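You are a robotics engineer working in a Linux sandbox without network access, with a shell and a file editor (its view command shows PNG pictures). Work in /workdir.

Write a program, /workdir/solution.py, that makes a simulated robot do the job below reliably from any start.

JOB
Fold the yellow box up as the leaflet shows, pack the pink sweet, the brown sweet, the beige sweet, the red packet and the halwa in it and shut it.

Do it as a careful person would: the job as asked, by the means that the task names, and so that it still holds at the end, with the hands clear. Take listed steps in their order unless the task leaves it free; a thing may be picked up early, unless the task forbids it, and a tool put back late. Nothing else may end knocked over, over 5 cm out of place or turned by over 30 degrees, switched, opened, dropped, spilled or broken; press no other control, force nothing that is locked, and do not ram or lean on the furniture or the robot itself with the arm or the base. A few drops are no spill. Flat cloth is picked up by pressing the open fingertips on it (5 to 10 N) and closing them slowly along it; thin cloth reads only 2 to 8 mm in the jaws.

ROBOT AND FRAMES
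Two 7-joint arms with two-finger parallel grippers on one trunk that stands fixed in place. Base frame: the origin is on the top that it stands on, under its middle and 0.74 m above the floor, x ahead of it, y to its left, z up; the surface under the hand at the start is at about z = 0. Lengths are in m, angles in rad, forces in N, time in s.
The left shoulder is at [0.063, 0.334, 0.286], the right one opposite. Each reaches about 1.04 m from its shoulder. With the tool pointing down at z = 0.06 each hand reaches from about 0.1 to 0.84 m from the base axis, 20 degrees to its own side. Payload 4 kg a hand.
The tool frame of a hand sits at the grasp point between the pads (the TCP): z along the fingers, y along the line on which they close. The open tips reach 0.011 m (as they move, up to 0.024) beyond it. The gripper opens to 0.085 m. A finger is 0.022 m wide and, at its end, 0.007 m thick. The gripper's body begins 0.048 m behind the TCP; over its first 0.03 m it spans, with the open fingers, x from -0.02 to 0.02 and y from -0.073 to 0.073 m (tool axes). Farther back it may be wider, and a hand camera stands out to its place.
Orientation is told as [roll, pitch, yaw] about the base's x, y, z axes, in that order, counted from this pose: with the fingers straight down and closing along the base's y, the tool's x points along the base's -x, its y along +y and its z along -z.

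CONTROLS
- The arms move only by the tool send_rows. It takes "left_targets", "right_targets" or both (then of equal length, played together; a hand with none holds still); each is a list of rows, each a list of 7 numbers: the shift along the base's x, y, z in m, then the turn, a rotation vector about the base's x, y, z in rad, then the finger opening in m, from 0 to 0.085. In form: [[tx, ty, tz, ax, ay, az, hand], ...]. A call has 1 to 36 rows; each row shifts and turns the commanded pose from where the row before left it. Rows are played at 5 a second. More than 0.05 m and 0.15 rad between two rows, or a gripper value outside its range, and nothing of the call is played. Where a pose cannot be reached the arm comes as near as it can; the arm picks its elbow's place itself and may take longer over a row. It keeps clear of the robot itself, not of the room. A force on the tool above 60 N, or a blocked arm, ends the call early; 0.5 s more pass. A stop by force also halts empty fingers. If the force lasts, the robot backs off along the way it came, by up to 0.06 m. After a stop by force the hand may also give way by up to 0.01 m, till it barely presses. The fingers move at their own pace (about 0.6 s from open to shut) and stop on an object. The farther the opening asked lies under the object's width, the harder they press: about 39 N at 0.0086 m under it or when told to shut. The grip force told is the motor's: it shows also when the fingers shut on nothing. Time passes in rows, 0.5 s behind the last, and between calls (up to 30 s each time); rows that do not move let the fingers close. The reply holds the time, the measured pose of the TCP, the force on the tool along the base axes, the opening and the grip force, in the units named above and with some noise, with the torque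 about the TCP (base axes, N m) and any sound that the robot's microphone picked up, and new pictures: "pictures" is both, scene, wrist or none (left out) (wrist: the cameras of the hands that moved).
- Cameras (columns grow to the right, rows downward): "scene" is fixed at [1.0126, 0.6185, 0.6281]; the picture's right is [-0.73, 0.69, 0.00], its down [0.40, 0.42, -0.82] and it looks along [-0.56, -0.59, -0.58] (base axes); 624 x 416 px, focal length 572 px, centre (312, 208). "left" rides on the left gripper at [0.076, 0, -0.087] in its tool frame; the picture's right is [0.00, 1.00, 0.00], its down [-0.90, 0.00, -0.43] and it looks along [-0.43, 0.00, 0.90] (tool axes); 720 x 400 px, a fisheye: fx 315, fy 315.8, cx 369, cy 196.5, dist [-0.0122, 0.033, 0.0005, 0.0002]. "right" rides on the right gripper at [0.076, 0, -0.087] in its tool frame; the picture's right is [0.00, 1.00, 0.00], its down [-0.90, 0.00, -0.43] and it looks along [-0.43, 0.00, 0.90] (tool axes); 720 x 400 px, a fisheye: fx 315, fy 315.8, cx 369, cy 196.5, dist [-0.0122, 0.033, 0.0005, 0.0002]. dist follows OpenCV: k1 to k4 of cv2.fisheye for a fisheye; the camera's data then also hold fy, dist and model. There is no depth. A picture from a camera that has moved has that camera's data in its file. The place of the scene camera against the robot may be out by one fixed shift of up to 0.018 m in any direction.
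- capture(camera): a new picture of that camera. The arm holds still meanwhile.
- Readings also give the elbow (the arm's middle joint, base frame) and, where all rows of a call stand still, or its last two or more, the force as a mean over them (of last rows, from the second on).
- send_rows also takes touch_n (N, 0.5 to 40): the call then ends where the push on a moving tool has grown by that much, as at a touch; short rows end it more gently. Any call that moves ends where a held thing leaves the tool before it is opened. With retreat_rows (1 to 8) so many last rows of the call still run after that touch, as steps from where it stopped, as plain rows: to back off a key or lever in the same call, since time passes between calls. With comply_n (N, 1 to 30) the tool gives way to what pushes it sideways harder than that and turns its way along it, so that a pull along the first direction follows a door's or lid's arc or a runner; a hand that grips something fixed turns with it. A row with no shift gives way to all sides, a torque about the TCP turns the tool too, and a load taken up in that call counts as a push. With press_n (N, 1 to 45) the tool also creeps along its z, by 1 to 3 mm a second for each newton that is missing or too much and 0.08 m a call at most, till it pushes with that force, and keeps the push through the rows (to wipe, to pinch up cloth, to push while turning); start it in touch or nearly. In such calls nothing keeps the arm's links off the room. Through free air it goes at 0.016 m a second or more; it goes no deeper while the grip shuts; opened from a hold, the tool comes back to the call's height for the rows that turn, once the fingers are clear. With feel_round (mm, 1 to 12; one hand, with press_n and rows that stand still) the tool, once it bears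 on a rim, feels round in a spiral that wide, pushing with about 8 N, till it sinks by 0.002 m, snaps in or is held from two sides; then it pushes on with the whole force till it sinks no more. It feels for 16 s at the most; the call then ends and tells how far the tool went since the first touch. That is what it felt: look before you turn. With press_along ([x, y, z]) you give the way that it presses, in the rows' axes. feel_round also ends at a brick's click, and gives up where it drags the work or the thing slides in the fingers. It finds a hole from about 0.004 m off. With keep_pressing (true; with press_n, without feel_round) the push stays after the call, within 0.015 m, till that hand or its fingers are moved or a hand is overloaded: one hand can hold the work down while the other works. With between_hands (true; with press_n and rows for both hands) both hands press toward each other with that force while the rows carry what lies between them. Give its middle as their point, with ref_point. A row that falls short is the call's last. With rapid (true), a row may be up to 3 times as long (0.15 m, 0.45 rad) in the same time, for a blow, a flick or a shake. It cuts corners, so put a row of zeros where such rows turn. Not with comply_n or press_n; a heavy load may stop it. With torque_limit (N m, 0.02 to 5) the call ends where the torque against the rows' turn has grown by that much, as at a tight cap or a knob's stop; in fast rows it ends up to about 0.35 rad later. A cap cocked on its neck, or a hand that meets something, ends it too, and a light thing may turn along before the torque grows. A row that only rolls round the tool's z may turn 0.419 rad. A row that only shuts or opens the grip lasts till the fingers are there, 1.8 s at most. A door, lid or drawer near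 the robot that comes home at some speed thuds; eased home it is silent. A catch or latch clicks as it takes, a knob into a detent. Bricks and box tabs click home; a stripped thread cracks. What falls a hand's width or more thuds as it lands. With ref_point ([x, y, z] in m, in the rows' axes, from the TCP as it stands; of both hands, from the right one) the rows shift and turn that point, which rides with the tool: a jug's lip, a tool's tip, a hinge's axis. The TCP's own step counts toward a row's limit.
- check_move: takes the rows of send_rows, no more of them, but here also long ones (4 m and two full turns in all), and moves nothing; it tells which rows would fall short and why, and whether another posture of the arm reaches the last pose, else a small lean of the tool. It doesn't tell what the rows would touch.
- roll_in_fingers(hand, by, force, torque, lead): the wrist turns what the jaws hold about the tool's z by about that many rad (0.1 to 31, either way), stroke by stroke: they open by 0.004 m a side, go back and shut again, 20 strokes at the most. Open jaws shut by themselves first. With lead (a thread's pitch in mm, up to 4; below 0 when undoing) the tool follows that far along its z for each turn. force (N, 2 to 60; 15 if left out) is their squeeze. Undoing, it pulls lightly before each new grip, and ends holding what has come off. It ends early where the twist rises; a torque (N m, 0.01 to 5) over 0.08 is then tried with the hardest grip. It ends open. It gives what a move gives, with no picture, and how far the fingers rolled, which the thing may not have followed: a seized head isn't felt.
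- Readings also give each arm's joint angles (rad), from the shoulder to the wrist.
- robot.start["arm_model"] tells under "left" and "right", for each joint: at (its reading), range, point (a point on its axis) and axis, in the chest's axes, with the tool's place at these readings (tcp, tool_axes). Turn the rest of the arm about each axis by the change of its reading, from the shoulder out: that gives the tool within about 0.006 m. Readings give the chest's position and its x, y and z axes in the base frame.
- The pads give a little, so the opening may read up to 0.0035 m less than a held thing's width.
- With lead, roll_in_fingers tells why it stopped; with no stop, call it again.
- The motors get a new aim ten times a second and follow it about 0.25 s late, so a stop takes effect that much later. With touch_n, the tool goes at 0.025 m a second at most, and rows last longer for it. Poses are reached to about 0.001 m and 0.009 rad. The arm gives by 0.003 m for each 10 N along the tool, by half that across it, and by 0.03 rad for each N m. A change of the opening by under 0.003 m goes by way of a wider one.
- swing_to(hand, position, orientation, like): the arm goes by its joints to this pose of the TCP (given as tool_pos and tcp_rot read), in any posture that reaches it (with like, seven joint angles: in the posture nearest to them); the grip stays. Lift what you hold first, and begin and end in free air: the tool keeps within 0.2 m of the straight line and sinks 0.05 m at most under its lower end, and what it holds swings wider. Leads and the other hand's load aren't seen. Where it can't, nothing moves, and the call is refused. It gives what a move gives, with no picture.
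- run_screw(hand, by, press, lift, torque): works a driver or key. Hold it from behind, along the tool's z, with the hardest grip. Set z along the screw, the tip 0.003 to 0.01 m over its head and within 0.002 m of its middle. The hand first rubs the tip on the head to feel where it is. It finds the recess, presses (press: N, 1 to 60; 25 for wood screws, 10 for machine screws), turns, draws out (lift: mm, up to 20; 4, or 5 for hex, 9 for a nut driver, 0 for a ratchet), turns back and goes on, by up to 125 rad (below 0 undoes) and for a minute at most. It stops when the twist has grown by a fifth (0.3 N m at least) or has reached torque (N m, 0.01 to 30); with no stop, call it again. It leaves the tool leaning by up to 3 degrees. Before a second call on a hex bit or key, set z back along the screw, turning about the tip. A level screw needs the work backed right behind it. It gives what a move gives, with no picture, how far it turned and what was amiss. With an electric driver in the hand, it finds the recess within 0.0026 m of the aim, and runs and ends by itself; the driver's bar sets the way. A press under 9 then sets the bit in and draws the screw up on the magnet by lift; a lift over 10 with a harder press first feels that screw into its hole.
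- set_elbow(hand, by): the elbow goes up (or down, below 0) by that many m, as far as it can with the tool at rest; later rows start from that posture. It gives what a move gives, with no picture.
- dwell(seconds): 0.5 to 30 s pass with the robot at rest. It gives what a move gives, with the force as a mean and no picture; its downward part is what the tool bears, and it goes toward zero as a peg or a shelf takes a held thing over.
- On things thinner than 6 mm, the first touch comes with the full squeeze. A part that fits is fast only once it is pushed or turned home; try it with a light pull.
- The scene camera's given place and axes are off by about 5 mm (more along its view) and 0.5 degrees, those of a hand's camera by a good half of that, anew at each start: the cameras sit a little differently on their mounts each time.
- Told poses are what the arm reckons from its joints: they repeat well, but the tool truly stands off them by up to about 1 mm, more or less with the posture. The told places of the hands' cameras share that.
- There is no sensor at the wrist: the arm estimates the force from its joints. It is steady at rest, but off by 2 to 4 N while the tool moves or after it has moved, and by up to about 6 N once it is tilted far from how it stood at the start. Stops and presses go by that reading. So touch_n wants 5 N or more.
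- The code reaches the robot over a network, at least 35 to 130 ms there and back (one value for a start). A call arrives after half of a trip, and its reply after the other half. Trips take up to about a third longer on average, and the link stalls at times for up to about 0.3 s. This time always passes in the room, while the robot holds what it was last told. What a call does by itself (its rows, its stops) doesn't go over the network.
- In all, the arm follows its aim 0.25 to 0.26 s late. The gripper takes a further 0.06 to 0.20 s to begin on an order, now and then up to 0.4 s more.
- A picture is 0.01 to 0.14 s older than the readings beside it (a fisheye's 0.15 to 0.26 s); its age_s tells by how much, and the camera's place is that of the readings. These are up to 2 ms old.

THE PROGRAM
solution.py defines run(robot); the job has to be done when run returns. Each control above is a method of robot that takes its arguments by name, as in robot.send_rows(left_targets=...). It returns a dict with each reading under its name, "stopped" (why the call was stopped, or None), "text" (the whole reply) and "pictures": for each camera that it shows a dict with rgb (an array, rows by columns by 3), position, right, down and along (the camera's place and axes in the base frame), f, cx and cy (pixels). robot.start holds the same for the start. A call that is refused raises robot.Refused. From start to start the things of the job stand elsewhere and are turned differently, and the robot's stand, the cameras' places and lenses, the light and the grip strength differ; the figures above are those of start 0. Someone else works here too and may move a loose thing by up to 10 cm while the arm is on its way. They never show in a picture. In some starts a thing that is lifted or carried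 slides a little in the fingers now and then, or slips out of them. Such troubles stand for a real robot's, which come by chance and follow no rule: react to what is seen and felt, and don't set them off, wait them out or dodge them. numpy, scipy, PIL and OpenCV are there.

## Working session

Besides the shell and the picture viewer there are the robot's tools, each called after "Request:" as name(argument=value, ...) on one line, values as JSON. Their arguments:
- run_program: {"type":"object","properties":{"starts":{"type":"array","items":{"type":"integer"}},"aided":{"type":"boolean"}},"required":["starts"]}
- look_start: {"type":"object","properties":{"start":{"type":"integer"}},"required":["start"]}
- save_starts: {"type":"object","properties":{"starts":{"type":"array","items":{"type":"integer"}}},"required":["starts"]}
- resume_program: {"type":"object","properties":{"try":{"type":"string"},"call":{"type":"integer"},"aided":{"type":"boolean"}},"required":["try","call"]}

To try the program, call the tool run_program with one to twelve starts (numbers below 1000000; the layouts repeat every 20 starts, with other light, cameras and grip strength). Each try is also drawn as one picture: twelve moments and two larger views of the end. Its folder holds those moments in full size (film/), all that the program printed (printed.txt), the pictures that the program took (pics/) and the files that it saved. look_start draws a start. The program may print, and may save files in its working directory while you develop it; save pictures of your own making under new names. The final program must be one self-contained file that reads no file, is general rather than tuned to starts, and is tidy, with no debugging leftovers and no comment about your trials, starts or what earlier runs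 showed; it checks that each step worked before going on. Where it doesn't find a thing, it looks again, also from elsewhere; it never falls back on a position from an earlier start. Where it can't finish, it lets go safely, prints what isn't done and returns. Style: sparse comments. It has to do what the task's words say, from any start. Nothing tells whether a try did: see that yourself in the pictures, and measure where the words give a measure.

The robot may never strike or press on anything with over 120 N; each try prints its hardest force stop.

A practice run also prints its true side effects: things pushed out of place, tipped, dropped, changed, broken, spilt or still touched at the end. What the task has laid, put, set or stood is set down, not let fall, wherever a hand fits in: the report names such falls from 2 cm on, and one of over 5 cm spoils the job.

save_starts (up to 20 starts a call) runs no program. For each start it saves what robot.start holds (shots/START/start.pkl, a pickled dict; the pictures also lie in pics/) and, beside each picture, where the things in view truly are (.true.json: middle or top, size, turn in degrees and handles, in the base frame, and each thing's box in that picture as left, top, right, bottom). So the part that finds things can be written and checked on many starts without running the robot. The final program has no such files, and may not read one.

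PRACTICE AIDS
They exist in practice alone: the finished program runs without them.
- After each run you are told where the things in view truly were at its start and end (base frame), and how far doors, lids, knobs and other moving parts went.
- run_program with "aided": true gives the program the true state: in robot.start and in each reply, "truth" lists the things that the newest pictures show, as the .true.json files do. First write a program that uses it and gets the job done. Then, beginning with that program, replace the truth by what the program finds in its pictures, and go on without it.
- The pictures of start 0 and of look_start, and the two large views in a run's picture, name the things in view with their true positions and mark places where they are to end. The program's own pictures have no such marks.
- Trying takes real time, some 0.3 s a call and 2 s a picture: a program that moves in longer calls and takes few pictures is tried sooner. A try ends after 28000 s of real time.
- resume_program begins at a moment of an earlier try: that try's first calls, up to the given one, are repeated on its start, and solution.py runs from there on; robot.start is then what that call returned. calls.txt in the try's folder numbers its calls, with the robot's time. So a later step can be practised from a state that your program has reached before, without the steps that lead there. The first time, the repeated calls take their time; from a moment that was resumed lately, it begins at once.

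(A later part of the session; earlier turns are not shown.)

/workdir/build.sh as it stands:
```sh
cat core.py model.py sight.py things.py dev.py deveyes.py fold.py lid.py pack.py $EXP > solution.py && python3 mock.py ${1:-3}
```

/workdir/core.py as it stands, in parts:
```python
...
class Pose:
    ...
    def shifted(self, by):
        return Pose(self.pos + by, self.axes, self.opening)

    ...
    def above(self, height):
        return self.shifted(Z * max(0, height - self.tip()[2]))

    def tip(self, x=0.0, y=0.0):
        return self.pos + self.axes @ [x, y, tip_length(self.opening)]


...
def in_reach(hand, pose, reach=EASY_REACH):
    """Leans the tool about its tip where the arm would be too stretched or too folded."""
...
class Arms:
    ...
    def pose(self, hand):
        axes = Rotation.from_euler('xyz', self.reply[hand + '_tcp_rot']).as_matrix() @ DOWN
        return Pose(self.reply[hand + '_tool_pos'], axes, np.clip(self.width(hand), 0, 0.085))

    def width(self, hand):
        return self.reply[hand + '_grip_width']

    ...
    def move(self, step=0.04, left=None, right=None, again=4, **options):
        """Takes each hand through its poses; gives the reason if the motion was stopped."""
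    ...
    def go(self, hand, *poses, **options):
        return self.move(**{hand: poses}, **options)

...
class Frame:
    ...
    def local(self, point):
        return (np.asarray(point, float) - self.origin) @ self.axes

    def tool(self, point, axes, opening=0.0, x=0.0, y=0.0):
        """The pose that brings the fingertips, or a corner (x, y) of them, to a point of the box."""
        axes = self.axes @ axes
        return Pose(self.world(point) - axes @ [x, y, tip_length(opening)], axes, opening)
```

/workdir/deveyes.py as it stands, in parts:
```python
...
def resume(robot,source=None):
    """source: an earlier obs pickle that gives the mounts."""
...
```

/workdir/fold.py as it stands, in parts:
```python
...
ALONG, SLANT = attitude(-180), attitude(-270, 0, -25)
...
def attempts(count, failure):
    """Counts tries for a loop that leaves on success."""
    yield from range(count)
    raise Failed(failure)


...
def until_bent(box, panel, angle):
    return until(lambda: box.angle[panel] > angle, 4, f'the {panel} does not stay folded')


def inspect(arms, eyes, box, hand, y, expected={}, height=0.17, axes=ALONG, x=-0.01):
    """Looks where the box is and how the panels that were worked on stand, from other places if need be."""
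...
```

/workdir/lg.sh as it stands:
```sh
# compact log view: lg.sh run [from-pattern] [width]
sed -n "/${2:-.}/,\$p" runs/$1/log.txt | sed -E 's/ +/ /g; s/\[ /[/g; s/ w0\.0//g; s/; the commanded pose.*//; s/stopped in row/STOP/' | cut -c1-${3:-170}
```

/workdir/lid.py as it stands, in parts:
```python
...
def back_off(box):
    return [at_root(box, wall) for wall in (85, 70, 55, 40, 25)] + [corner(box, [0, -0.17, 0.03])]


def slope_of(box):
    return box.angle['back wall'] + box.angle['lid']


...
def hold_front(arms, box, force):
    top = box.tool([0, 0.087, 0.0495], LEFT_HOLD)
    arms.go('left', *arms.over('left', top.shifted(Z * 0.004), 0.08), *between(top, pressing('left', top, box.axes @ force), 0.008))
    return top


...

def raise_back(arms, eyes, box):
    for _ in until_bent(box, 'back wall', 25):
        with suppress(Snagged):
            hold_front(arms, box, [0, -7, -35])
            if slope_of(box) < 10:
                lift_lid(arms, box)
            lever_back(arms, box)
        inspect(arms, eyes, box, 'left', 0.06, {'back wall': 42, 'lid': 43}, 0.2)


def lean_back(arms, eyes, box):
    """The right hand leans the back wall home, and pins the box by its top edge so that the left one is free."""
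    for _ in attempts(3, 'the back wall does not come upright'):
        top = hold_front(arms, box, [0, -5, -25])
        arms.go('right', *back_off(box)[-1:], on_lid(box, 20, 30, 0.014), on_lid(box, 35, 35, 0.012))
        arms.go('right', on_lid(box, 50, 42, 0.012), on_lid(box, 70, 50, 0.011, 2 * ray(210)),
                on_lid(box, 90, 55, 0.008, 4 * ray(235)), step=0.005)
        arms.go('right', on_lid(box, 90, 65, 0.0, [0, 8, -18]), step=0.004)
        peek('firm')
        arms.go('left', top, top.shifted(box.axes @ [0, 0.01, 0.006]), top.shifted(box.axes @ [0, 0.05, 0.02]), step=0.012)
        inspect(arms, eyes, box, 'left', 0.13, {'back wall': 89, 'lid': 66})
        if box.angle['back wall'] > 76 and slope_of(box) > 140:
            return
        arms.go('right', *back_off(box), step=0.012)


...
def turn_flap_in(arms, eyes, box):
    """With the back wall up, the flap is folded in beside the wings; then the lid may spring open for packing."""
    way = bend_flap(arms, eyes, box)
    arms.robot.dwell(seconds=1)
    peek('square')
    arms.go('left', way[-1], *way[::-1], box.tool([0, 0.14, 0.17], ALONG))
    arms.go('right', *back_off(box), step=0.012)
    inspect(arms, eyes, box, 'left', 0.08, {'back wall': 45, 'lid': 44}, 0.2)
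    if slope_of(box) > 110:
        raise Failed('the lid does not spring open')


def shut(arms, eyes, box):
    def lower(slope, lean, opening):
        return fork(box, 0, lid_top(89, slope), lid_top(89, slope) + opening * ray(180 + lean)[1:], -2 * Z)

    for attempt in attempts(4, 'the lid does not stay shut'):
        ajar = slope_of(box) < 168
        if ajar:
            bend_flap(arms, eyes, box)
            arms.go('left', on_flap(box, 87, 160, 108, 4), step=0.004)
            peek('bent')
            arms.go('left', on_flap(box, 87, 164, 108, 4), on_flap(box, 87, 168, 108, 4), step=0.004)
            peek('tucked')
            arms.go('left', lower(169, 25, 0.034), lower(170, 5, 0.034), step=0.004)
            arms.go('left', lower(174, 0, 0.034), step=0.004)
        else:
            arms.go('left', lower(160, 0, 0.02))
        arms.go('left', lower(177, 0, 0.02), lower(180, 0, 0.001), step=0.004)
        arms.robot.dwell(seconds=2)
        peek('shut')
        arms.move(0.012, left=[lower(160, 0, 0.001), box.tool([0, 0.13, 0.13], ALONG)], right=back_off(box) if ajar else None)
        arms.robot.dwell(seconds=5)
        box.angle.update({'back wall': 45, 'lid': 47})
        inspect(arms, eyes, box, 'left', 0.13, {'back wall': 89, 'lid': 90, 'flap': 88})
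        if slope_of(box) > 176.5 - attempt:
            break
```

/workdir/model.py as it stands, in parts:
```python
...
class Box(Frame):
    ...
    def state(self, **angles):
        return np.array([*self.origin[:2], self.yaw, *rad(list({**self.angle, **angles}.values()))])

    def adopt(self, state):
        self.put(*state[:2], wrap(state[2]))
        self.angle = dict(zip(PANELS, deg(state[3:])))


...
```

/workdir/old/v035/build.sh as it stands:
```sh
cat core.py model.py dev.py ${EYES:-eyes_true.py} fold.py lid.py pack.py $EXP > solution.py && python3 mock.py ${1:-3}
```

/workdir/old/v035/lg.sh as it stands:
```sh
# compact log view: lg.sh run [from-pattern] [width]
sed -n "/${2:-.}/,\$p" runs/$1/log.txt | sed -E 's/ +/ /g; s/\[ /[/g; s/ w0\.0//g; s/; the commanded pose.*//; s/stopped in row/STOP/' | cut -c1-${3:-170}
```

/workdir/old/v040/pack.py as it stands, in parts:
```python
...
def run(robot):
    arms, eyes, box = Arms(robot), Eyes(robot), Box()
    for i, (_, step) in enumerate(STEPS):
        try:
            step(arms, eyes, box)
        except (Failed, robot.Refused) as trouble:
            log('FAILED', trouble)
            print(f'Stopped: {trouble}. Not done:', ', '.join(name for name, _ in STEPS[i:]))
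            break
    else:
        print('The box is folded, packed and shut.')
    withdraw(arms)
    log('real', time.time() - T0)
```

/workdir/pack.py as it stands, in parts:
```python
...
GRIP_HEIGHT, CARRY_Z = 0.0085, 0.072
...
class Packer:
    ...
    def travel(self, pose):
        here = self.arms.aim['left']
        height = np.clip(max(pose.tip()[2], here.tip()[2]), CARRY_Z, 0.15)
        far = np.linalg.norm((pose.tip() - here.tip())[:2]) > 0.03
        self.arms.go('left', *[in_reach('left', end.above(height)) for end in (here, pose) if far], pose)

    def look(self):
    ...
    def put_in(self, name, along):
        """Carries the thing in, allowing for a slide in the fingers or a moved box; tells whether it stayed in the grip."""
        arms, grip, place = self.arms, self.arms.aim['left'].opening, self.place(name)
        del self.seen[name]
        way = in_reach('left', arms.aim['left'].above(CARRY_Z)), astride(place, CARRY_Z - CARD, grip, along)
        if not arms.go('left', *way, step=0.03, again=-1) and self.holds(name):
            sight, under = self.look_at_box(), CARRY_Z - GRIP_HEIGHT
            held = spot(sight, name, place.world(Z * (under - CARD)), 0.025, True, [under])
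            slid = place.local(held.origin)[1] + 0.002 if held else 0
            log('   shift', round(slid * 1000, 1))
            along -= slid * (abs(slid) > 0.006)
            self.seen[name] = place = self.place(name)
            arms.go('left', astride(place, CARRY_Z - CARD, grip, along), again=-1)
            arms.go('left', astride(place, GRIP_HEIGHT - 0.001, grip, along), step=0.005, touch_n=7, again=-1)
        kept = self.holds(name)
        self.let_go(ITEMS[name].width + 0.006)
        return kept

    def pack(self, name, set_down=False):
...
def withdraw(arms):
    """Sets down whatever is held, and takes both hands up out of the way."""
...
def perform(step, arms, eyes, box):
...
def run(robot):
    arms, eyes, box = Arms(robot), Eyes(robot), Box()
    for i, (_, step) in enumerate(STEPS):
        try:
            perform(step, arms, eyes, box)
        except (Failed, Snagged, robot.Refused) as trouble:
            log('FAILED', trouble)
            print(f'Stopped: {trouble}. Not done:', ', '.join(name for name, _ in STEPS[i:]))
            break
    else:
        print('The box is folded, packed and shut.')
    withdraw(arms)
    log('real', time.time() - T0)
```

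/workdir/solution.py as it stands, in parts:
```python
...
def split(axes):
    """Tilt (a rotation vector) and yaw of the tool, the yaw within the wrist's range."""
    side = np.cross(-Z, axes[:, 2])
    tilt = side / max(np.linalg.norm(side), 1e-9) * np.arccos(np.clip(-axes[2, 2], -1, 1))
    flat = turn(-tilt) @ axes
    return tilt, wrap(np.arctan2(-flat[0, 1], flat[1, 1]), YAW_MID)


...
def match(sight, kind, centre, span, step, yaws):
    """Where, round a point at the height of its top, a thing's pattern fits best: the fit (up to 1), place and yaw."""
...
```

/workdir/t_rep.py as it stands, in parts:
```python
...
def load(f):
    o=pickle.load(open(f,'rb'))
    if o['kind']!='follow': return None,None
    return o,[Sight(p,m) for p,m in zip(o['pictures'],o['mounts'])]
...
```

```bash
cd /workdir && python3 - <<'E'
import re
def sub(f,a,b):
    s=open(f).read(); assert s.count(a)==1,(f,a,s.count(a)); open(f,'w').write(s.replace(a,b))
sub('lid.py','''def raise_back(arms, eyes, box):
    for _ in until_bent(box, 'back wall', 25):''','''def look_at_lid(arms, eyes, box):
    inspect(arms, eyes, box, 'left', 0.08, {'back wall': 44, 'lid': 44}, 0.2)


def raise_back(arms, eyes, box):
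    for _ in until_bent(box, 'back wall', 32):''')
sub('lid.py','''        inspect(arms, eyes, box, 'left', 0.06, {'back wall': 42, 'lid': 43}, 0.2)''','''        look_at_lid(arms, eyes, box)''')
sub('lid.py','''        top = hold_front(arms, box, [0, -5, -25])
''','''        raise_back(arms, eyes, box)
        top, before = hold_front(arms, box, [0, -5, -25]), box.state()
''')
sub('lid.py','''        if box.angle['back wall'] > 76 and slope_of(box) > 140:
            return
        arms.go('right', *back_off(box), step=0.012)
''','''        if 76 < box.angle['back wall'] < 100 and slope_of(box) > 140 and np.linalg.norm(box.origin[:2] - before[:2]) < 0.015:
            return
        box.adopt(before)
        arms.go('right', *back_off(box), step=0.012)
        look_at_lid(arms, eyes, box)
''')
sub('lid.py','''    inspect(arms, eyes, box, 'left', 0.08, {'back wall': 45, 'lid': 44}, 0.2)
    if slope_of''','''    look_at_lid(arms, eyes, box)
    if slope_of''')
sub('lid.py','''    for attempt in attempts(4, 'the lid does not stay shut'):
''','''    look_at_lid(arms, eyes, box)
    for attempt in attempts(4, 'the lid does not stay shut'):
''')
sub('lid.py','''        arms.move(0.012, left=[lower(160, 0, 0.001), box.tool([0, 0.13, 0.13], ALONG)], right=back_off(box) if ajar else None)
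''','''        away = [lower(160, 0, 0.001), box.tool([0, 0.13, 0.13], ALONG)]
        if arms.width('left') > 0.008:
            away = [lower(slope, 0, 0.07) for slope in (170, 170, 135)] + [box.tool([0, 0.13, 0.2], ALONG)]
        arms.move(0.012, left=away, right=back_off(box) if ajar else None)
''')
sub('pack.py','''        here = self.arms.aim['left']
        height = np.clip(max(pose.tip()[2], here.tip()[2]), CARRY_Z, 0.15)
        far = np.linalg.norm((pose.tip() - here.tip())[:2]) > 0.03
        self.arms.go('left', *[in_reach('left', end.above(height)) for end in (here, pose) if far], pose)
''','''        """Moves the left hand over the things, and from high up enters under the lid's flap from the front."""
        here, way = self.arms.aim['left'], []
        height = np.clip(max(pose.tip()[2], here.tip()[2]), CARRY_Z, 0.15)
        if np.linalg.norm((pose.tip() - here.tip())[:2]) > 0.03:
            under_flap = height > 0.11 and self.box.local(pose.tip())[1] < 0
            way = [here.above(height), pose.shifted(self.box.axes @ Y * 0.07) if under_flap else pose.above(height)]
        self.arms.go('left', *[in_reach('left', point) for point in way], pose)
''')
sub('pack.py','''            along -= slid * (abs(slid) > 0.006)
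''','''            along -= slid - np.clip(slid, -0.003, 0.007)
''')
E
cat exp.py; grep -n mounts runs/043_start44/log.txt; grep -n -E '68[0-9]\.|69[0-9]\.' runs/043_start44/calls.txt | cut -c1-120; sh lg.sh 043_start52 'span 0.012' | tail -25
```

```text
def run(robot):
    if type(robot).__name__=='Mock': return
    arms, eyes, box = resume(robot, [[0,0.2,-0.1,-2.1,-2.7,4.1],[-0.2,0,0,-0.8,-4.1,4.4]])
    def pk(t):
        peek(t); A=true_angles(); log('    ', ' '.join('%s=%.1f'%(short(p),A[p]) for p in ('front wall','wall top','inner wall')))
    latch_front(arms, box)
    pk('latched')
    b=CUR['box']; box.put(*b.origin[:2],b.yaw)
    for y,xr,xl in ((0.077,-0.075,0.05),(0.074,-0.075,0.05)):
        axes = attitude(-270, -18, 0)
        rt = against(box.tool([xr, y, 0.052], axes), Z); lt = box.tool([xl, y-0.002, 0.052], ALONG)
        arms.move(right=arms.over('right',rt.shifted(Z*0.004),0.08))
        arms.move(left=arms.over('left',lt.shifted(Z*0.004),0.08))
        for f in (25,42):
            arms.move(0.004,right=[pressing('right',rt,-f*Z)]*3,left=[pressing('left',lt,-f*Z)]*3)
            pk('both %d'%f)
        robot.dwell(seconds=5); pk('held')
        arms.move(0.012,right=[rt,rt.shifted(Z*0.03)],left=[lt,lt.shifted(Z*0.03)])
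        pk('off'); robot.dwell(seconds=10); pk('later')
14:   mounts [-0.   0.3 -0.2 -0.7 -2.6 -2.6] [-0.1  0.  -0.   1.3 -2.1  2.2] [0. 0. 0. 0. 0. 0.]
345:345 682.7 s send_rows
346:346 685.1 s send_rows
347:347 686.5 s send_rows
348:348 686.6 s capture
349:349 689.2 s send_rows
350:350 689.4 s capture
351:351 693.0 s send_rows
352:352 694.2 s send_rows
353:353 697.9 s send_rows
354:354 699.3 s send_rows
355:355 699.5 s capture
 624.9 lean_back r[-1 -134 35] e1 F[-1 0 2] 
 628.4 lean_back r[-1 -74 55] e1 F[0 -3 4] 
 629.8 lean_back r[-1 -73 54] e15 F[-2 -5 27] 
# firm (573 -51 3 t0) bw=90 lid=66 flap=47
 631.8 lean_back l[0 140 72] e3 F[1 1 0] 
 635.5 inspect l[-10 133 171] e2 F[0 0 0] 
 follow None 0.96
# LOOK57 (573 -50 3) err (-0.9 -0.9 -0.2) bw=93/90 lid=64/66 flap=55/47 fbe=81/90 nbe=81/90
 639.3 bend_flap l[-1 63 112] e2 F[0 2 0] w51.6 
 641.1 bend_flap l[-1 52 95] e3 F[1 5 1] w34.4 
 642.2 shut l[-1 51 89] e4 F[0 7 2] w28.8 
# bent (574 -50 3 t0) bw=86 lid=77 flap=104
 644.1 shut l[-2 55 69] e4 F[2 8 1] w28.8 
# tucked (574 -50 3 t0) lid=84 flap=107
 647.3 shut l[-3 65 71] e1 F[0 0 -1] w34.4 
 648.3 shut l[-3 67 64] e2 F[1 1 0] w34.4 
 650.1 shut l[-2 51 50] e2 F[1 1 -1] 
# shut (573 -49 3 t0) wt=84 iw=95 bw=88 lid=92 flap=88
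 655.8 shut l[-1 130 131] e2 F[1 0 0] r[-1 -181 24] e1 F[0 -2 1] 
 662.7 inspect l[-11 130 170] e2 F[1 0 0] 
 follow None 1.0
# LOOK58 (573 -49 3) err (-0.7 -0.5 -0.2) bw=88/88 lid=92/93 flap=88/87 fbe=81/89 nbe=81/89
 665.6 withdraw l[-11 130 201] e1 F[2 1 -2] 
 667.4 withdraw r[-2 -182 201] e2 F[-1 0 1] 
real 1601.446918964386
```

```bash
cd /workdir && cat > exp.py <<'E'


def run(robot):
    if type(robot).__name__=='Mock': return
    arms, eyes, box = resume(robot, [[0,0.3,-0.2,-0.7,-2.6,-2.6],[-0.1,0,0,1.3,-2.1,2.2]])
    box.angle.update({'back wall': 49, 'lid': 50})
    perform(shut, arms, eyes, box)
    withdraw(arms)
E
EXP=exp.py sh build.sh 3 | tail -5
```

```text
ok: t=0 calls=0 pics=0
```

Request:
resume_program(try="043_start44", call=350, aided=true)

```text
start 44: the program crashed; ended at 709 s after 11 calls; force stops 0; side effects: sweet box lid is still touched; picture: runs/044_start44/film.png
truly, at the start (base frame, m): yellow box middle [0.536, -0.065, 0.002], turned -170.0 degrees; sweet middle [0.61, 0.363, 0.014], turned -126.0 degrees; yellow box inside top [0.536, -0.067, 0.003], turned -170.0 degrees; sweet middle [0.554, 0.286, 0.014], turned -126.0 degrees; sweet middle [0.499, 0.209, 0.013], turned -126.0 degrees; red packet middle [0.46, 0.296, 0.014], turned -126.0 degrees; halwa middle [0.519, 0.377, 0.015], turned 144.0 degrees; sweet box leaflet middle [0.217, -0.054, 0.133], turned 86.0 degrees; yellow box right front ear middle [0.398, 0.019, 0.002], turned to -0.0 degrees (shut 90.0, open 0.0); yellow box right side middle [0.417, -0.087, 0.002], turned to 0.0 degrees (shut 90.0, open 0.0); yellow box front wall middle [0.517, 0.039, 0.002], turned to -0.0 degrees (shut 90.0, open 0.0); yellow box wall top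 middle [0.512, 0.066, 0.002], turned to -0.0 degrees (shut 90.0, open 0.0); yellow box inner wall middle [0.507, 0.092, 0.002], turned to 0.0 degrees (shut 90.0, open 0.0); yellow box right back ear middle [0.437, -0.19, 0.002], turned to 0.0 degrees (shut 90.0, open 0.0); sweet tray middle [0.522, 0.313, 0.005], turned 144.0 degrees; yellow box back wall middle [0.555, -0.169, 0.002], turned to -0.0 degrees (shut 90.0, open 0.0)
truly, at the end (base frame, m): yellow box middle [0.576, -0.046, 0.002], turned -180.0 degrees; sweet middle [0.633, -0.085, 0.013], turned -90.0 degrees; yellow box inside top [0.576, -0.048, 0.003], turned -180.0 degrees; sweet middle [0.581, -0.081, 0.013], turned -90.0 degrees; sweet middle [0.523, -0.081, 0.012], turned -90.0 degrees; red packet middle [0.617, -0.01, 0.013], turned 0.0 degrees; halwa middle [0.539, -0.006, 0.014], turned -157.0 degrees; yellow box lid middle [0.576, -0.203, 0.088], turned to 48.2 degrees (shut 90.0, open 0.0); yellow box back wall middle [0.576, -0.151, 0.009], turned to 19.1 degrees (shut 90.0, open 0.0); yellow box left lid wing middle [0.666, -0.187, 0.098], turned to 96.7 degrees (shut 90.0, open 0.0); yellow box right lid wing middle [0.485, -0.187, 0.098], turned to 93.8 degrees (shut 90.0, open 0.0); yellow box lid flap middle [0.576, -0.22, 0.173], turned to 63.0 degrees (shut 90.0, open 0.0); yellow box right back ear middle [0.506, -0.129, 0.026], turned to 79.3 degrees (shut 90.0, open 0.0); yellow box left back ear middle [0.646, -0.128, 0.026], turned to 82.9 degrees (shut 90.0, open 0.0); yellow box left side middle [0.673, -0.046, 0.026], turned to 89.1 degrees (shut 90.0, open 0.0); yellow box right side middle [0.479, -0.046, 0.026], turned to 89.0 degrees (shut 90.0, open 0.0)
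truly, parts that move: yellow box right front ear turns from 90 (shut) to 0 (open) degrees: -0 at the start, -59.8 to 144.4 on the way, 89.6 at the end; yellow box right side turns from 90 (shut) to 0 (open) degrees: 0 at the start, 0 to 155.1 on the way, 89 at the end; yellow box front wall turns from 90 (shut) to 0 (open) degrees: -0 at the start, -0.3 to 90.8 on the way, 89.4 at the end; yellow box wall top turns from 90 (shut) to 0 (open) degrees: -0 at the start, -0 to 91.1 on the way, 86.3 at the end; yellow box inner wall turns from 90 (shut) to 0 (open) degrees: 0 at the start, -0.2 to 145.7 on the way, 92.8 at the end; yellow box right back ear turns from 90 (shut) to 0 (open) degrees: 0 at the start, -59.8 to 143 on the way, 79.3 at the end; yellow box back wall turns from 90 (shut) to 0 (open) degrees: -0 at the start, -0.1 to 85.7 on the way, 19.1 at the end; yellow box lid turns from 90 (shut) to 0 (open) degrees: 0 at the start, -0.1 to 88.3 on the way, 48.2 at the end
Traceback (most recent call last):
  File "solution.py", line 1421, in run
    perform(shut, arms, eyes, box)
    ~~~~~~~^^^^^^^^^^^^^^^^^^^^^^^
  File "solution.py", line 1389, in perform
    return step(arms, eyes, box)
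  File "solution.py", line 1181, in shut
    look_at_lid(arms, eyes, box)
    ~~~~~~~~~~~^^^^^^^^^^^^^^^^^
  File "solution.py", line 1112, in look_at_lid
    inspect(arms, eyes, box, 'left', 0.08, {'back wall': 44, 'lid': 44}, 0.2)
    ~~~~~~~^^^^^^^^^^^^^^^^^^^^^^^^^^^^^^^^^^^^^^^^^^^^^^^^^^^^^^^^^^^^^^^^^^
  File "solution.py", line 708, in inspect
    raise Failed('the box cannot be made out')
<run_path>.Failed: the box cannot be made out
```

```bash
cd /workdir && sh lg.sh 044_start44; cat t_rep.py; ls runs/044_start44
```

```text
# resumed (576 -46 0 t0) wt=86 iw=93 bw=19 lid=48 flap=63 fbe=83 fw=97 nbe=79 nw=94
 693.7 inspect l[-10 81 201] e1 F[-1 0 1] 
 follow None 0.5
 follow 0.12 0.44
# LOOK1 LOST (576 -46 0) err (0.0 0.0 0.0) bw=49/19 lid=50/48
 699.1 inspect l[20 111 230] e1 F[-1 0 0] 
 follow None 0.42
 follow 0.12 0.42
# LOOK2 LOST (576 -46 0) err (0.0 0.0 0.0) bw=49/19 lid=50/48 fs=0/89
 705.0 inspect l[-30 61 280] e1 F[-1 1 0] 
 follow None 0.54
 follow 0.12 0.51
# LOOK3 LOST (576 -46 0) err (0.0 0.0 0.0) bw=49/19 lid=50/48 fs=0/89 ns=0/89
 follow 0.12 0.42
 follow 0.25 0.42
# LOOK4 LOST (576 -46 0) err (0.0 0.0 0.0) bw=49/19 lid=50/48 fs=0/89 ns=0/89
import sys,glob,pickle,time
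def log(*a): pass
exec(open('core.py').read()+open('model.py').read()+open('sight.py').read())
def short(p): return ''.join(w[0] for w in p.split()) if ' ' in p else p
F=BoxFinder(); F.tolerance=2.5
def load(f):
    o=pickle.load(open(f,'rb'))
    if o['kind']!='follow': return None,None
    return o,[Sight(p,m) for p,m in zip(o['pictures'],o['mounts'])]
def pix(s,rays):
    l=s.picture; x,y,z=rays.T; r=np.hypot(x,y)+1e-9; a=np.arctan2(r,z)
    b=a*np.polyval([*l['dist'][::-1],1],a**2) if l.get('model')=='fisheye' else np.tan(a)
    return np.c_[l['cx']+s.f*b*x/r,l['cy']+l.get('fy',s.f)*b*y/r]
def draw(s,state):
    im=cv2.resize(s.picture['rgb'][:,:,::-1].copy(),None,fx=1.5,fy=1.5); e=F.edges(s,state,2.5)
    for p,k in zip(pix(s,e.rays),e.strength): cv2.circle(im,tuple(np.int32(p*1.5)),2,(0,255,0) if k>0.3 else (0,0,255),-1)
    return im
def replay(f,shift=(0,0,0)):
    o,S=load(f)
    if not o: return
    box=Box(); st=o['before'].copy(); st[:3]+=shift; box.adopt(st)
    ok=F.follow(box,S,o['expected'],(None,NEARBY))
    d=(box.state()[:3]-o['pose'])*[1000,1000,deg(1)]
    return o,S,box,ok,d,F.score(S,box.state(),2.5)
if __name__=='__main__':
    ims=[]
    for f in sys.argv[1:]:
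        o,S,box,ok,d,sc=replay(f)
        print(f,ok,np.round(sc,2),d.round(1),' '.join('%s=%.0f/%.0f'%(short(p),box.angle[p],a) for p,a in o['angles'].items() if p in o['expected'] or abs(a-box.angle[p])>4))
        ims.append(draw(S[0],box.state()))
    cv2.imwrite('v/a.png',np.vstack(ims))
calls.txt
film
film.png
log.txt
obs001.pkl
obs002.pkl
obs003.pkl
obs004.pkl
pics
printed.txt
solution.py
```

```bash
cd /workdir && python3 - <<'E'
import pickle,numpy as np
o=pickle.load(open('runs/043_start44/obs077.pkl','rb'))
st=np.round(o['before'],4).tolist()
open('exp.py','w').write('''

def run(robot):
    if type(robot).__name__=='Mock': return
    arms, eyes, box = resume(robot, [[0,0.3,-0.2,-0.7,-2.6,-2.6],[-0.1,0,0,1.3,-2.1,2.2]])
    box.adopt(np.array(%s))
    perform(shut, arms, eyes, box)
    withdraw(arms)
''' % st)
E
EXP=exp.py sh build.sh 3 | tail -5
```

```text
ok: t=0 calls=0 pics=0
```

Request:
resume_program(try="043_start44", call=350, aided=true)

```text
start 44: the program ran to its end; ended at 782 s after 41 calls; force stops 0; side effects: none; picture: runs/045_start44/film.png
truly, at the start (base frame, m): yellow box middle [0.536, -0.065, 0.002], turned -170.0 degrees; sweet middle [0.61, 0.363, 0.014], turned -126.0 degrees; yellow box inside top [0.536, -0.067, 0.003], turned -170.0 degrees; sweet middle [0.554, 0.286, 0.014], turned -126.0 degrees; sweet middle [0.499, 0.209, 0.013], turned -126.0 degrees; red packet middle [0.46, 0.296, 0.014], turned -126.0 degrees; halwa middle [0.519, 0.377, 0.015], turned 144.0 degrees; sweet box leaflet middle [0.217, -0.054, 0.133], turned 86.0 degrees; yellow box right front ear middle [0.398, 0.019, 0.002], turned to -0.0 degrees (shut 90.0, open 0.0); yellow box right side middle [0.417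, -0.087, 0.002], turned to 0.0 degrees (shut 90.0, open 0.0); yellow box front wall middle [0.517, 0.039, 0.002], turned to -0.0 degrees (shut 90.0, open 0.0); yellow box wall top middle [0.512, 0.066, 0.002], turned to -0.0 degrees (shut 90.0, open 0.0); yellow box inner wall middle [0.507, 0.092, 0.002], turned to 0.0 degrees (shut 90.0, open 0.0); yellow box right back ear middle [0.437, -0.19, 0.002], turned to 0.0 degrees (shut 90.0, open 0.0); sweet tray middle [0.522, 0.313, 0.005], turned 144.0 degrees; yellow box back wall middle [0.555, -0.169, 0.002], turned to -0.0 degrees (shut 90.0, open 0.0)
truly, at the end (base frame, m): yellow box inside top [0.576, -0.049, 0.003], turned -180.0 degrees; yellow box wall top middle [0.576, 0.031, 0.05], turned to 80.9 degrees (shut 90.0, open 0.0); yellow box front wall middle [0.576, 0.034, 0.026], turned to 89.5 degrees (shut 90.0, open 0.0); yellow box inner wall middle [0.576, 0.027, 0.027], turned to 98.1 degrees (shut 90.0, open 0.0); yellow box lid flap middle [0.576, 0.022, 0.027], turned to 86.0 degrees (shut 90.0, open 0.0); yellow box lid middle [0.576, -0.055, 0.048], turned to 93.7 degrees (shut 90.0, open 0.0); yellow box back wall middle [0.576, -0.13, 0.026], turned to 87.4 degrees (shut 90.0, open 0.0); yellow box left back ear middle [0.646, -0.126, 0.026], turned to 89.4 degrees (shut 90.0, open 0.0); yellow box right side middle [0.48, -0.048, 0.026], turned to 89.4 degrees (shut 90.0, open 0.0); yellow box left lid wing middle [0.666, -0.052, 0.03], turned to 95.9 degrees (shut 90.0, open 0.0); yellow box left side middle [0.673, -0.048, 0.026], turned to 89.4 degrees (shut 90.0, open 0.0); sweet tray middle [0.522, 0.313, 0.005], turned 144.0 degrees; sweet box leaflet middle [0.217, -0.054, 0.133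], turned 86.0 degrees
truly, parts that move: yellow box right front ear turns from 90 (shut) to 0 (open) degrees: -0 at the start, -0 to -0 on the way, -0 at the end; yellow box right side turns from 90 (shut) to 0 (open) degrees: 0 at the start, 0 to 89.4 on the way, 89.4 at the end; yellow box front wall turns from 90 (shut) to 0 (open) degrees: -0 at the start, -0 to 90.5 on the way, 89.5 at the end; yellow box wall top turns from 90 (shut) to 0 (open) degrees: -0 at the start, -0 to 86.3 on the way, 80.9 at the end; yellow box inner wall turns from 90 (shut) to 0 (open) degrees: 0 at the start, 0 to 98.1 on the way, 98.1 at the end; yellow box right back ear turns from 90 (shut) to 0 (open) degrees: 0 at the start, 0 to 89.2 on the way, 89.1 at the end; yellow box back wall turns from 90 (shut) to 0 (open) degrees: -0 at the start, -0 to 87.5 on the way, 87.4 at the end; yellow box lid turns from 90 (shut) to 0 (open) degrees: 48.5 at the start, 48.2 to 93.7 on the way, 93.7 at the end
```

```bash
cd /workdir && sh lg.sh 045_start44
```

```text
# resumed (576 -46 0 t0) wt=86 iw=93 bw=19 lid=48 flap=63 fbe=83 fw=97 nbe=79 nw=94
 693.5 inspect l[-6 79 201] e2 F[0 0 1] 
 follow None 0.9
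# LOOK1 (576 -46 0) err (-0.2 -0.5 -0.2) fw=87/0 bw=17/19 lid=51/48 fs=90/0 ffe=90/0 ns=89/0 nfe=90/0
 700.4 hold_front l[1 84 48] e23 F[-2 6 33] 
 705.9 lever_back r[-1 -140 136] e1 F[1 -1 1] 
 707.9 lever_back r[-1 -141 6] e1 F[0 0 0] 
 712.8 lever_back r[-2 -108 44] e0 F[-1 -2 -2] 
# back 68 (576 -47 0 t0) fw=90 wt=82 iw=98 bw=72 fbe=88 nbe=88
 715.1 lever_back r[-1 -82 61] e1 F[0 -3 2] 
# back up (576 -47 0 t0) bw=80 lid=60
 721.7 lever_back r[-2 -179 26] e1 F[0 0 0] 
 725.8 inspect l[-9 80 201] e2 F[-2 -1 1] 
 follow None 0.92
# LOOK2 (576 -47 0) err (1.0 -1.7 -0.1) bw=39/38 lid=50/50 fs=89/0 ffe=90/0 ns=88/0 nfe=90/0
 732.9 hold_front l[1 83 49] e16 F[-4 2 23] 
 734.1 lean_back r[-1 -138 36] e2 F[0 0 0] 
 737.8 lean_back r[-1 -76 56] e1 F[2 -1 1] 
 739.2 lean_back r[-1 -76 55] e16 F[0 -2 24] 
# firm (576 -48 0 t0) bw=85 lid=71
 741.5 lean_back l[3 136 70] e2 F[1 1 1] 
 745.1 inspect l[-7 129 170] e2 F[-2 0 1] 
 follow None 0.98
# LOOK3 (576 -47 0) err (1.1 -0.6 0.2) bw=86/85 lid=70/71 ffe=90/0 ns=88/0 nfe=90/0
 749.9 bend_flap l[3 54 113] e2 F[0 0 1] w51.6 
 752.3 bend_flap l[2 51 94] e2 F[-1 2 2] w34.3 
 753.5 shut l[2 48 88] e2 F[1 4 2] w28.1 
# bent (576 -47 0 t0) lid=75 flap=107 fs=89
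 755.5 shut l[2 53 69] e3 F[-2 4 2] w28.1 
# tucked (576 -48 0 t0) bw=86 lid=82
 757.9 shut l[2 65 71] e1 F[-1 0 1] w34.3 
 759.7 shut l[2 66 62] e2 F[-1 -1 1] w34.3 
 761.5 shut l[2 50 49] e1 F[-1 0 3] 
# shut (576 -48 0 t0) lid=94 flap=86
 768.1 shut l[1 130 128] e2 F[-1 0 1] r[1 -179 27] e2 F[-1 -1 0] 
 775.2 inspect l[-9 130 169] e1 F[-1 1 0] 
 follow None 0.99
# LOOK4 (576 -48 0) err (1.2 -0.5 0.0) bw=86/87 lid=92/94 flap=88/86 ffe=90/0 nfe=90/0
 780.2 withdraw l[-9 130 199] e1 F[0 1 0] 
 782.0 withdraw r[0 -179 200] e1 F[0 -1 2] 
```

```bash
cd /workdir && mkdir -p old/v045 && cp core.py model.py sight.py things.py fold.py lid.py pack.py dev.py deveyes.py old/v045/ && grep -n -E '\b(peek|log|trace|spotted)\(' core.py model.py sight.py things.py fold.py lid.py pack.py | cut -c1-140; cat mock.py; python3 -c "import pyflakes; print(pyflakes.__version__)"
```

```text
core.py:163:            trace(self, paths, options)
sight.py:149:            log('   follow', area and area.span, round(share, 2))
things.py:5:    return np.log(np.float32(rgb) + 20) @ np.float32([[0.4, 2, 0], [0.4, -2, 1.2], [0.4, 0, -1.2]])
things.py:65:    spotted(sight, name, centre, span, fit, rival, *top[:2], yaw, level, has_text(sight, kind, top, yaw))
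fold.py:133:        peek('prised')
fold.py:145:    peek('over')
fold.py:174:    peek('ear over')
fold.py:231:            peek('pinned')
fold.py:235:            peek('over')
fold.py:261:            peek('over')
fold.py:273:        peek('rolled')
fold.py:298:    peek('squeezed')
fold.py:309:    peek('left off')
fold.py:316:    peek('home')
lid.py:75:    peek('pinched')
lid.py:77:    peek('lifted')
lid.py:89:    peek('back 68')
lid.py:92:    peek('back up')
lid.py:119:        peek('firm')
lid.py:154:    peek('square')
lid.py:172:            peek('bent')
lid.py:174:            peek('tucked')
lid.py:181:        peek('shut')
pack.py:96:            log('   grip', name, self.arms.width('left'), self.arms.reply['left_grasp_force'])
pack.py:110:            log('   shift', round(slid * 1000, 1))
pack.py:185:        log('SNAGGED', step.__name__)
pack.py:203:            log('FAILED', trouble)
pack.py:209:    log('real', time.time() - T0)
import sys, pickle, json, numpy as np, runpy, os
from scipy.spatial.transform import Rotation as R
class Refused(Exception): pass
class Mock:
    Refused=Refused
    def __init__(s,n):
        s.start=pickle.load(open(f'/workdir/shots/{n}/start.pkl','rb'))
        s.start['truth']=sum([json.load(open(f'/workdir/shots/{n}/pics/000_{c}.true.json'))['things'] for c in ('scene',)],[])
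        s.st=dict(s.start); s.t=0; s.calls=0; s.pics=0; s.track=[]; s.names={}
    def reply(s,stop=None):
        s.calls+=1; s.st['clock']=s.t; s.st['stopped']=stop; s.st['text']='click, click' if s.names.get(s.calls-1)=='press' else ''; s.st['pictures']={}; return dict(s.st)
    def send_rows(s,left_targets=None,right_targets=None,**k):
        if left_targets and right_targets: assert len(left_targets)==len(right_targets)
        n=len(left_targets or right_targets); assert 1<=n<=36
        for i in range(n):
            for h,rows in (('left',left_targets),('right',right_targets)):
                if not rows: continue
                r=rows[i]; json.dumps(r)
                assert np.linalg.norm(r[:3])<=0.05 and np.linalg.norm(r[3:6])<=0.15 and 0<=r[6]<=0.085,r
                s.st[h+'_tool_pos']=list(np.add(s.st[h+'_tool_pos'],r[:3]))
                s.st[h+'_tcp_rot']=list((R.from_rotvec(r[3:6])*R.from_euler('xyz',s.st[h+'_tcp_rot'])).as_euler('xyz'))
                s.st[h+'_grip_width']=r[6]; s.st[h+'_grasp_force']=5
            s.track.append((s.calls,{h:(s.st[h+'_tool_pos'],s.st[h+'_tcp_rot'],s.st[h+'_grip_width']) for h in('left','right')}))
        json.dumps(k); s.t+=0.2*n+0.6; import traceback; s.names[s.calls]=[f.name for f in traceback.extract_stack() if f.name not in('go','move','insist','send_rows')][-1]
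        return s.reply()
    def swing_to(s,hand,position,orientation,like=None):
        s.st[hand+'_tool_pos']=position; s.st[hand+'_tcp_rot']=orientation; s.t+=4; return s.reply()
    def dwell(s,seconds): s.t+=seconds; return s.reply()
    def set_elbow(s,hand,by): return s.reply()
    def check_move(s,**k): return {'text':''}
    def capture(s,camera):
        s.pics+=1; return {'pictures':{camera:s.start['pictures'][camera]},'truth':s.start['truth'],'text':'','stopped':None}
if __name__=='__main__':
    os.makedirs('/tmp/m',exist_ok=True); os.chdir('/tmp/m')
    m=Mock(int(sys.argv[1])); runpy.run_path('/workdir/solution.py')['run'](m); print('ok: t=%.0f calls=%d pics=%d'%(m.t,m.calls,m.pics))
    pickle.dump(m.track,open('/tmp/m/track.pkl','wb'))
    import shape; sys.path.insert(0,'/workdir')
    worst={}
    for call,st in m.track:
        l,r=st['left'],st['right']
        if np.linalg.norm(np.subtract(l[0],r[0]))<0.3:
            g=shape.gap(l,r)
            if g[0]<worst.get(call,(0.015,))[0]: worst[call]=g+(np.round(l[0],3),np.round(r[0],3))
    for c,g in worst.items(): print('call',c+1,m.names[c],'gap %.0f'%(g[0]*1000),*g[1:])Traceback (most recent call last):
  File "<string>", line 1, in <module>
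    import pyflakes; print(pyflakes.__version__)
    ^^^^^^^^^^^^^^^
ModuleNotFoundError: No module named 'pyflakes'
```

```bash
cd /workdir && cat > final.py <<'E'
"""Builds the clean solution.py from the source parts."""
import re, ast, builtins, symtable
HEAD = '''"""Folds the yellow box from its flat blank, packs the five sweets in it and shuts it.

Lengths are in m and forces in N. The creases' angles are in degrees, counted from the flat blank.
"""
'''
text = HEAD + ''.join(open(f + '.py').read() for f in 'core model sight things fold lid pack'.split())
text = ''.join(l for l in text.splitlines(True) if not re.match(r'\s*(peek|log|trace|spotted)\(', l))
tree = ast.parse(text)
top = symtable.symtable(text, 's', 'exec')
defined = {s.get_name() for s in top.get_symbols() if s.is_assigned() or s.is_imported() or s.is_namespace()} | set(dir(builtins))
used = {n.id for n in ast.walk(tree) if isinstance(n, ast.Name) and isinstance(n.ctx, ast.Load)}
attrs = {n.attr for n in ast.walk(tree) if isinstance(n, ast.Attribute)}
def walk(t):
    for s in t.get_symbols():
        if s.is_global() and s.is_referenced() and s.get_name() not in defined: print('UNDEFINED', s.get_name(), t.get_name())
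        if t.get_type() == 'function' and s.is_local() and not s.is_referenced() and s.get_name() not in ('_', 'self', '.0') \
                and not any(s.get_name() in c.get_frees() or any(s.get_name() in d.get_frees() for d in c.get_children()) for c in t.get_children()):
            print('unused local', s.get_name(), t.get_name())
    for c in t.get_children(): walk(c)
walk(top)
print('unused globals', sorted(defined - set(dir(builtins)) - used - {'run'}))
print('unused methods', [f.name for c in tree.body if isinstance(c, ast.ClassDef) for f in c.body if isinstance(f, ast.FunctionDef) and f.name not in attrs and not f.name.startswith('__')])
open('solution.py', 'w').write(text)
print(len(text.splitlines()), 'lines, longest', max(map(len, text.splitlines())))
E
python3 - <<'E'
def sub(f,a,b):
    s=open(f).read(); assert s.count(a)==1,(f,a,s.count(a)); open(f,'w').write(s.replace(a,b))
sub('/workdir/pack.py','except (Failed, Snagged, robot.Refused) as trouble:','except (Failed, robot.Refused) as trouble:') if False else None
E
python3 final.py && grep -n -i -E 'start|trial|truth|debug|run [0-9]|#' solution.py | cut -c1-150; sh build.sh 3 | tail -8; python3 final.py
```

```text
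unused local sign cutting_plan
unused local name __init__
unused local state score
unused local reach score
unused local state misfit
unused local bleed misfit
unused local turns search
unused local shifts search
unused local maps search
unused local side slide
unused local axes slide
unused local eyes survey
unused local force prise
unused local force fold_over
unused local radius fold_over
unused local eyes get_ready
unused local box get_ready
unused globals []
unused methods []
1289 lines, longest 132
125:        self.robot, self.reply, self.aim, self.clicks = robot, robot.start, {}, 0
178:            # Card that slides between the fingers sets off the alarm for a lost load, which slackens both arms.
408:    def refine(self, sights, start, loose, reaches, mounts=()):
411:        free, values = np.flatnonzero(slack), np.r_[start, np.ravel(mounts), 0]
416:            for mount, new in zip(mounts, changed[len(start):-1].reshape(-1, 6)):
418:            return changed[:len(start)], changed[-1]
476:        fits, starts = [], [box.state(**expected), box.state()][:1 + bool(expected)]
478:            share, state = best(starts if not area else [self.search(sights, start + np.eye(len(start))[2] * spin, area.span)
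479:                                                         for start in starts for spin in area.spins])
481:                share, state = best(np.r_[state[:3], start[3:]] for start in (*starts, box.state(**dict.fromkeys(expected, 0))))
574:# The inner and the outer fingertip (y, z in mm), the push, and the widest opening at which the card has followed.
847:    """The left fingers keep the double wall together while the right ones start its tabs; then both press them home."""
The box is folded, packed and shut.
ok: t=582 calls=221 pics=53
call 22 fold_over gap 12 link link [ 0.609 -0.109  0.005] [ 0.506 -0.157  0.037]
call 47 prise gap 4 link body [0.594 0.03  0.023] [ 0.538 -0.025  0.003]
call 48 prise gap 2 link body [0.593 0.024 0.048] [ 0.538 -0.025  0.003]
call 49 prise gap 14 link body [0.596 0.035 0.066] [ 0.538 -0.025  0.003]
unused local sign cutting_plan
unused local name __init__
unused local state score
unused local reach score
unused local state misfit
unused local bleed misfit
unused local turns search
unused local shifts search
unused local maps search
unused local side slide
unused local axes slide
unused local eyes survey
unused local force prise
unused local force fold_over
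unused local radius fold_over
unused local eyes get_ready
unused local box get_ready
unused globals []
unused methods []
1289 lines, longest 132
```

```bash
cd /workdir && cp solution.py old/v045/final_solution.py
```

```text
(no output)
```

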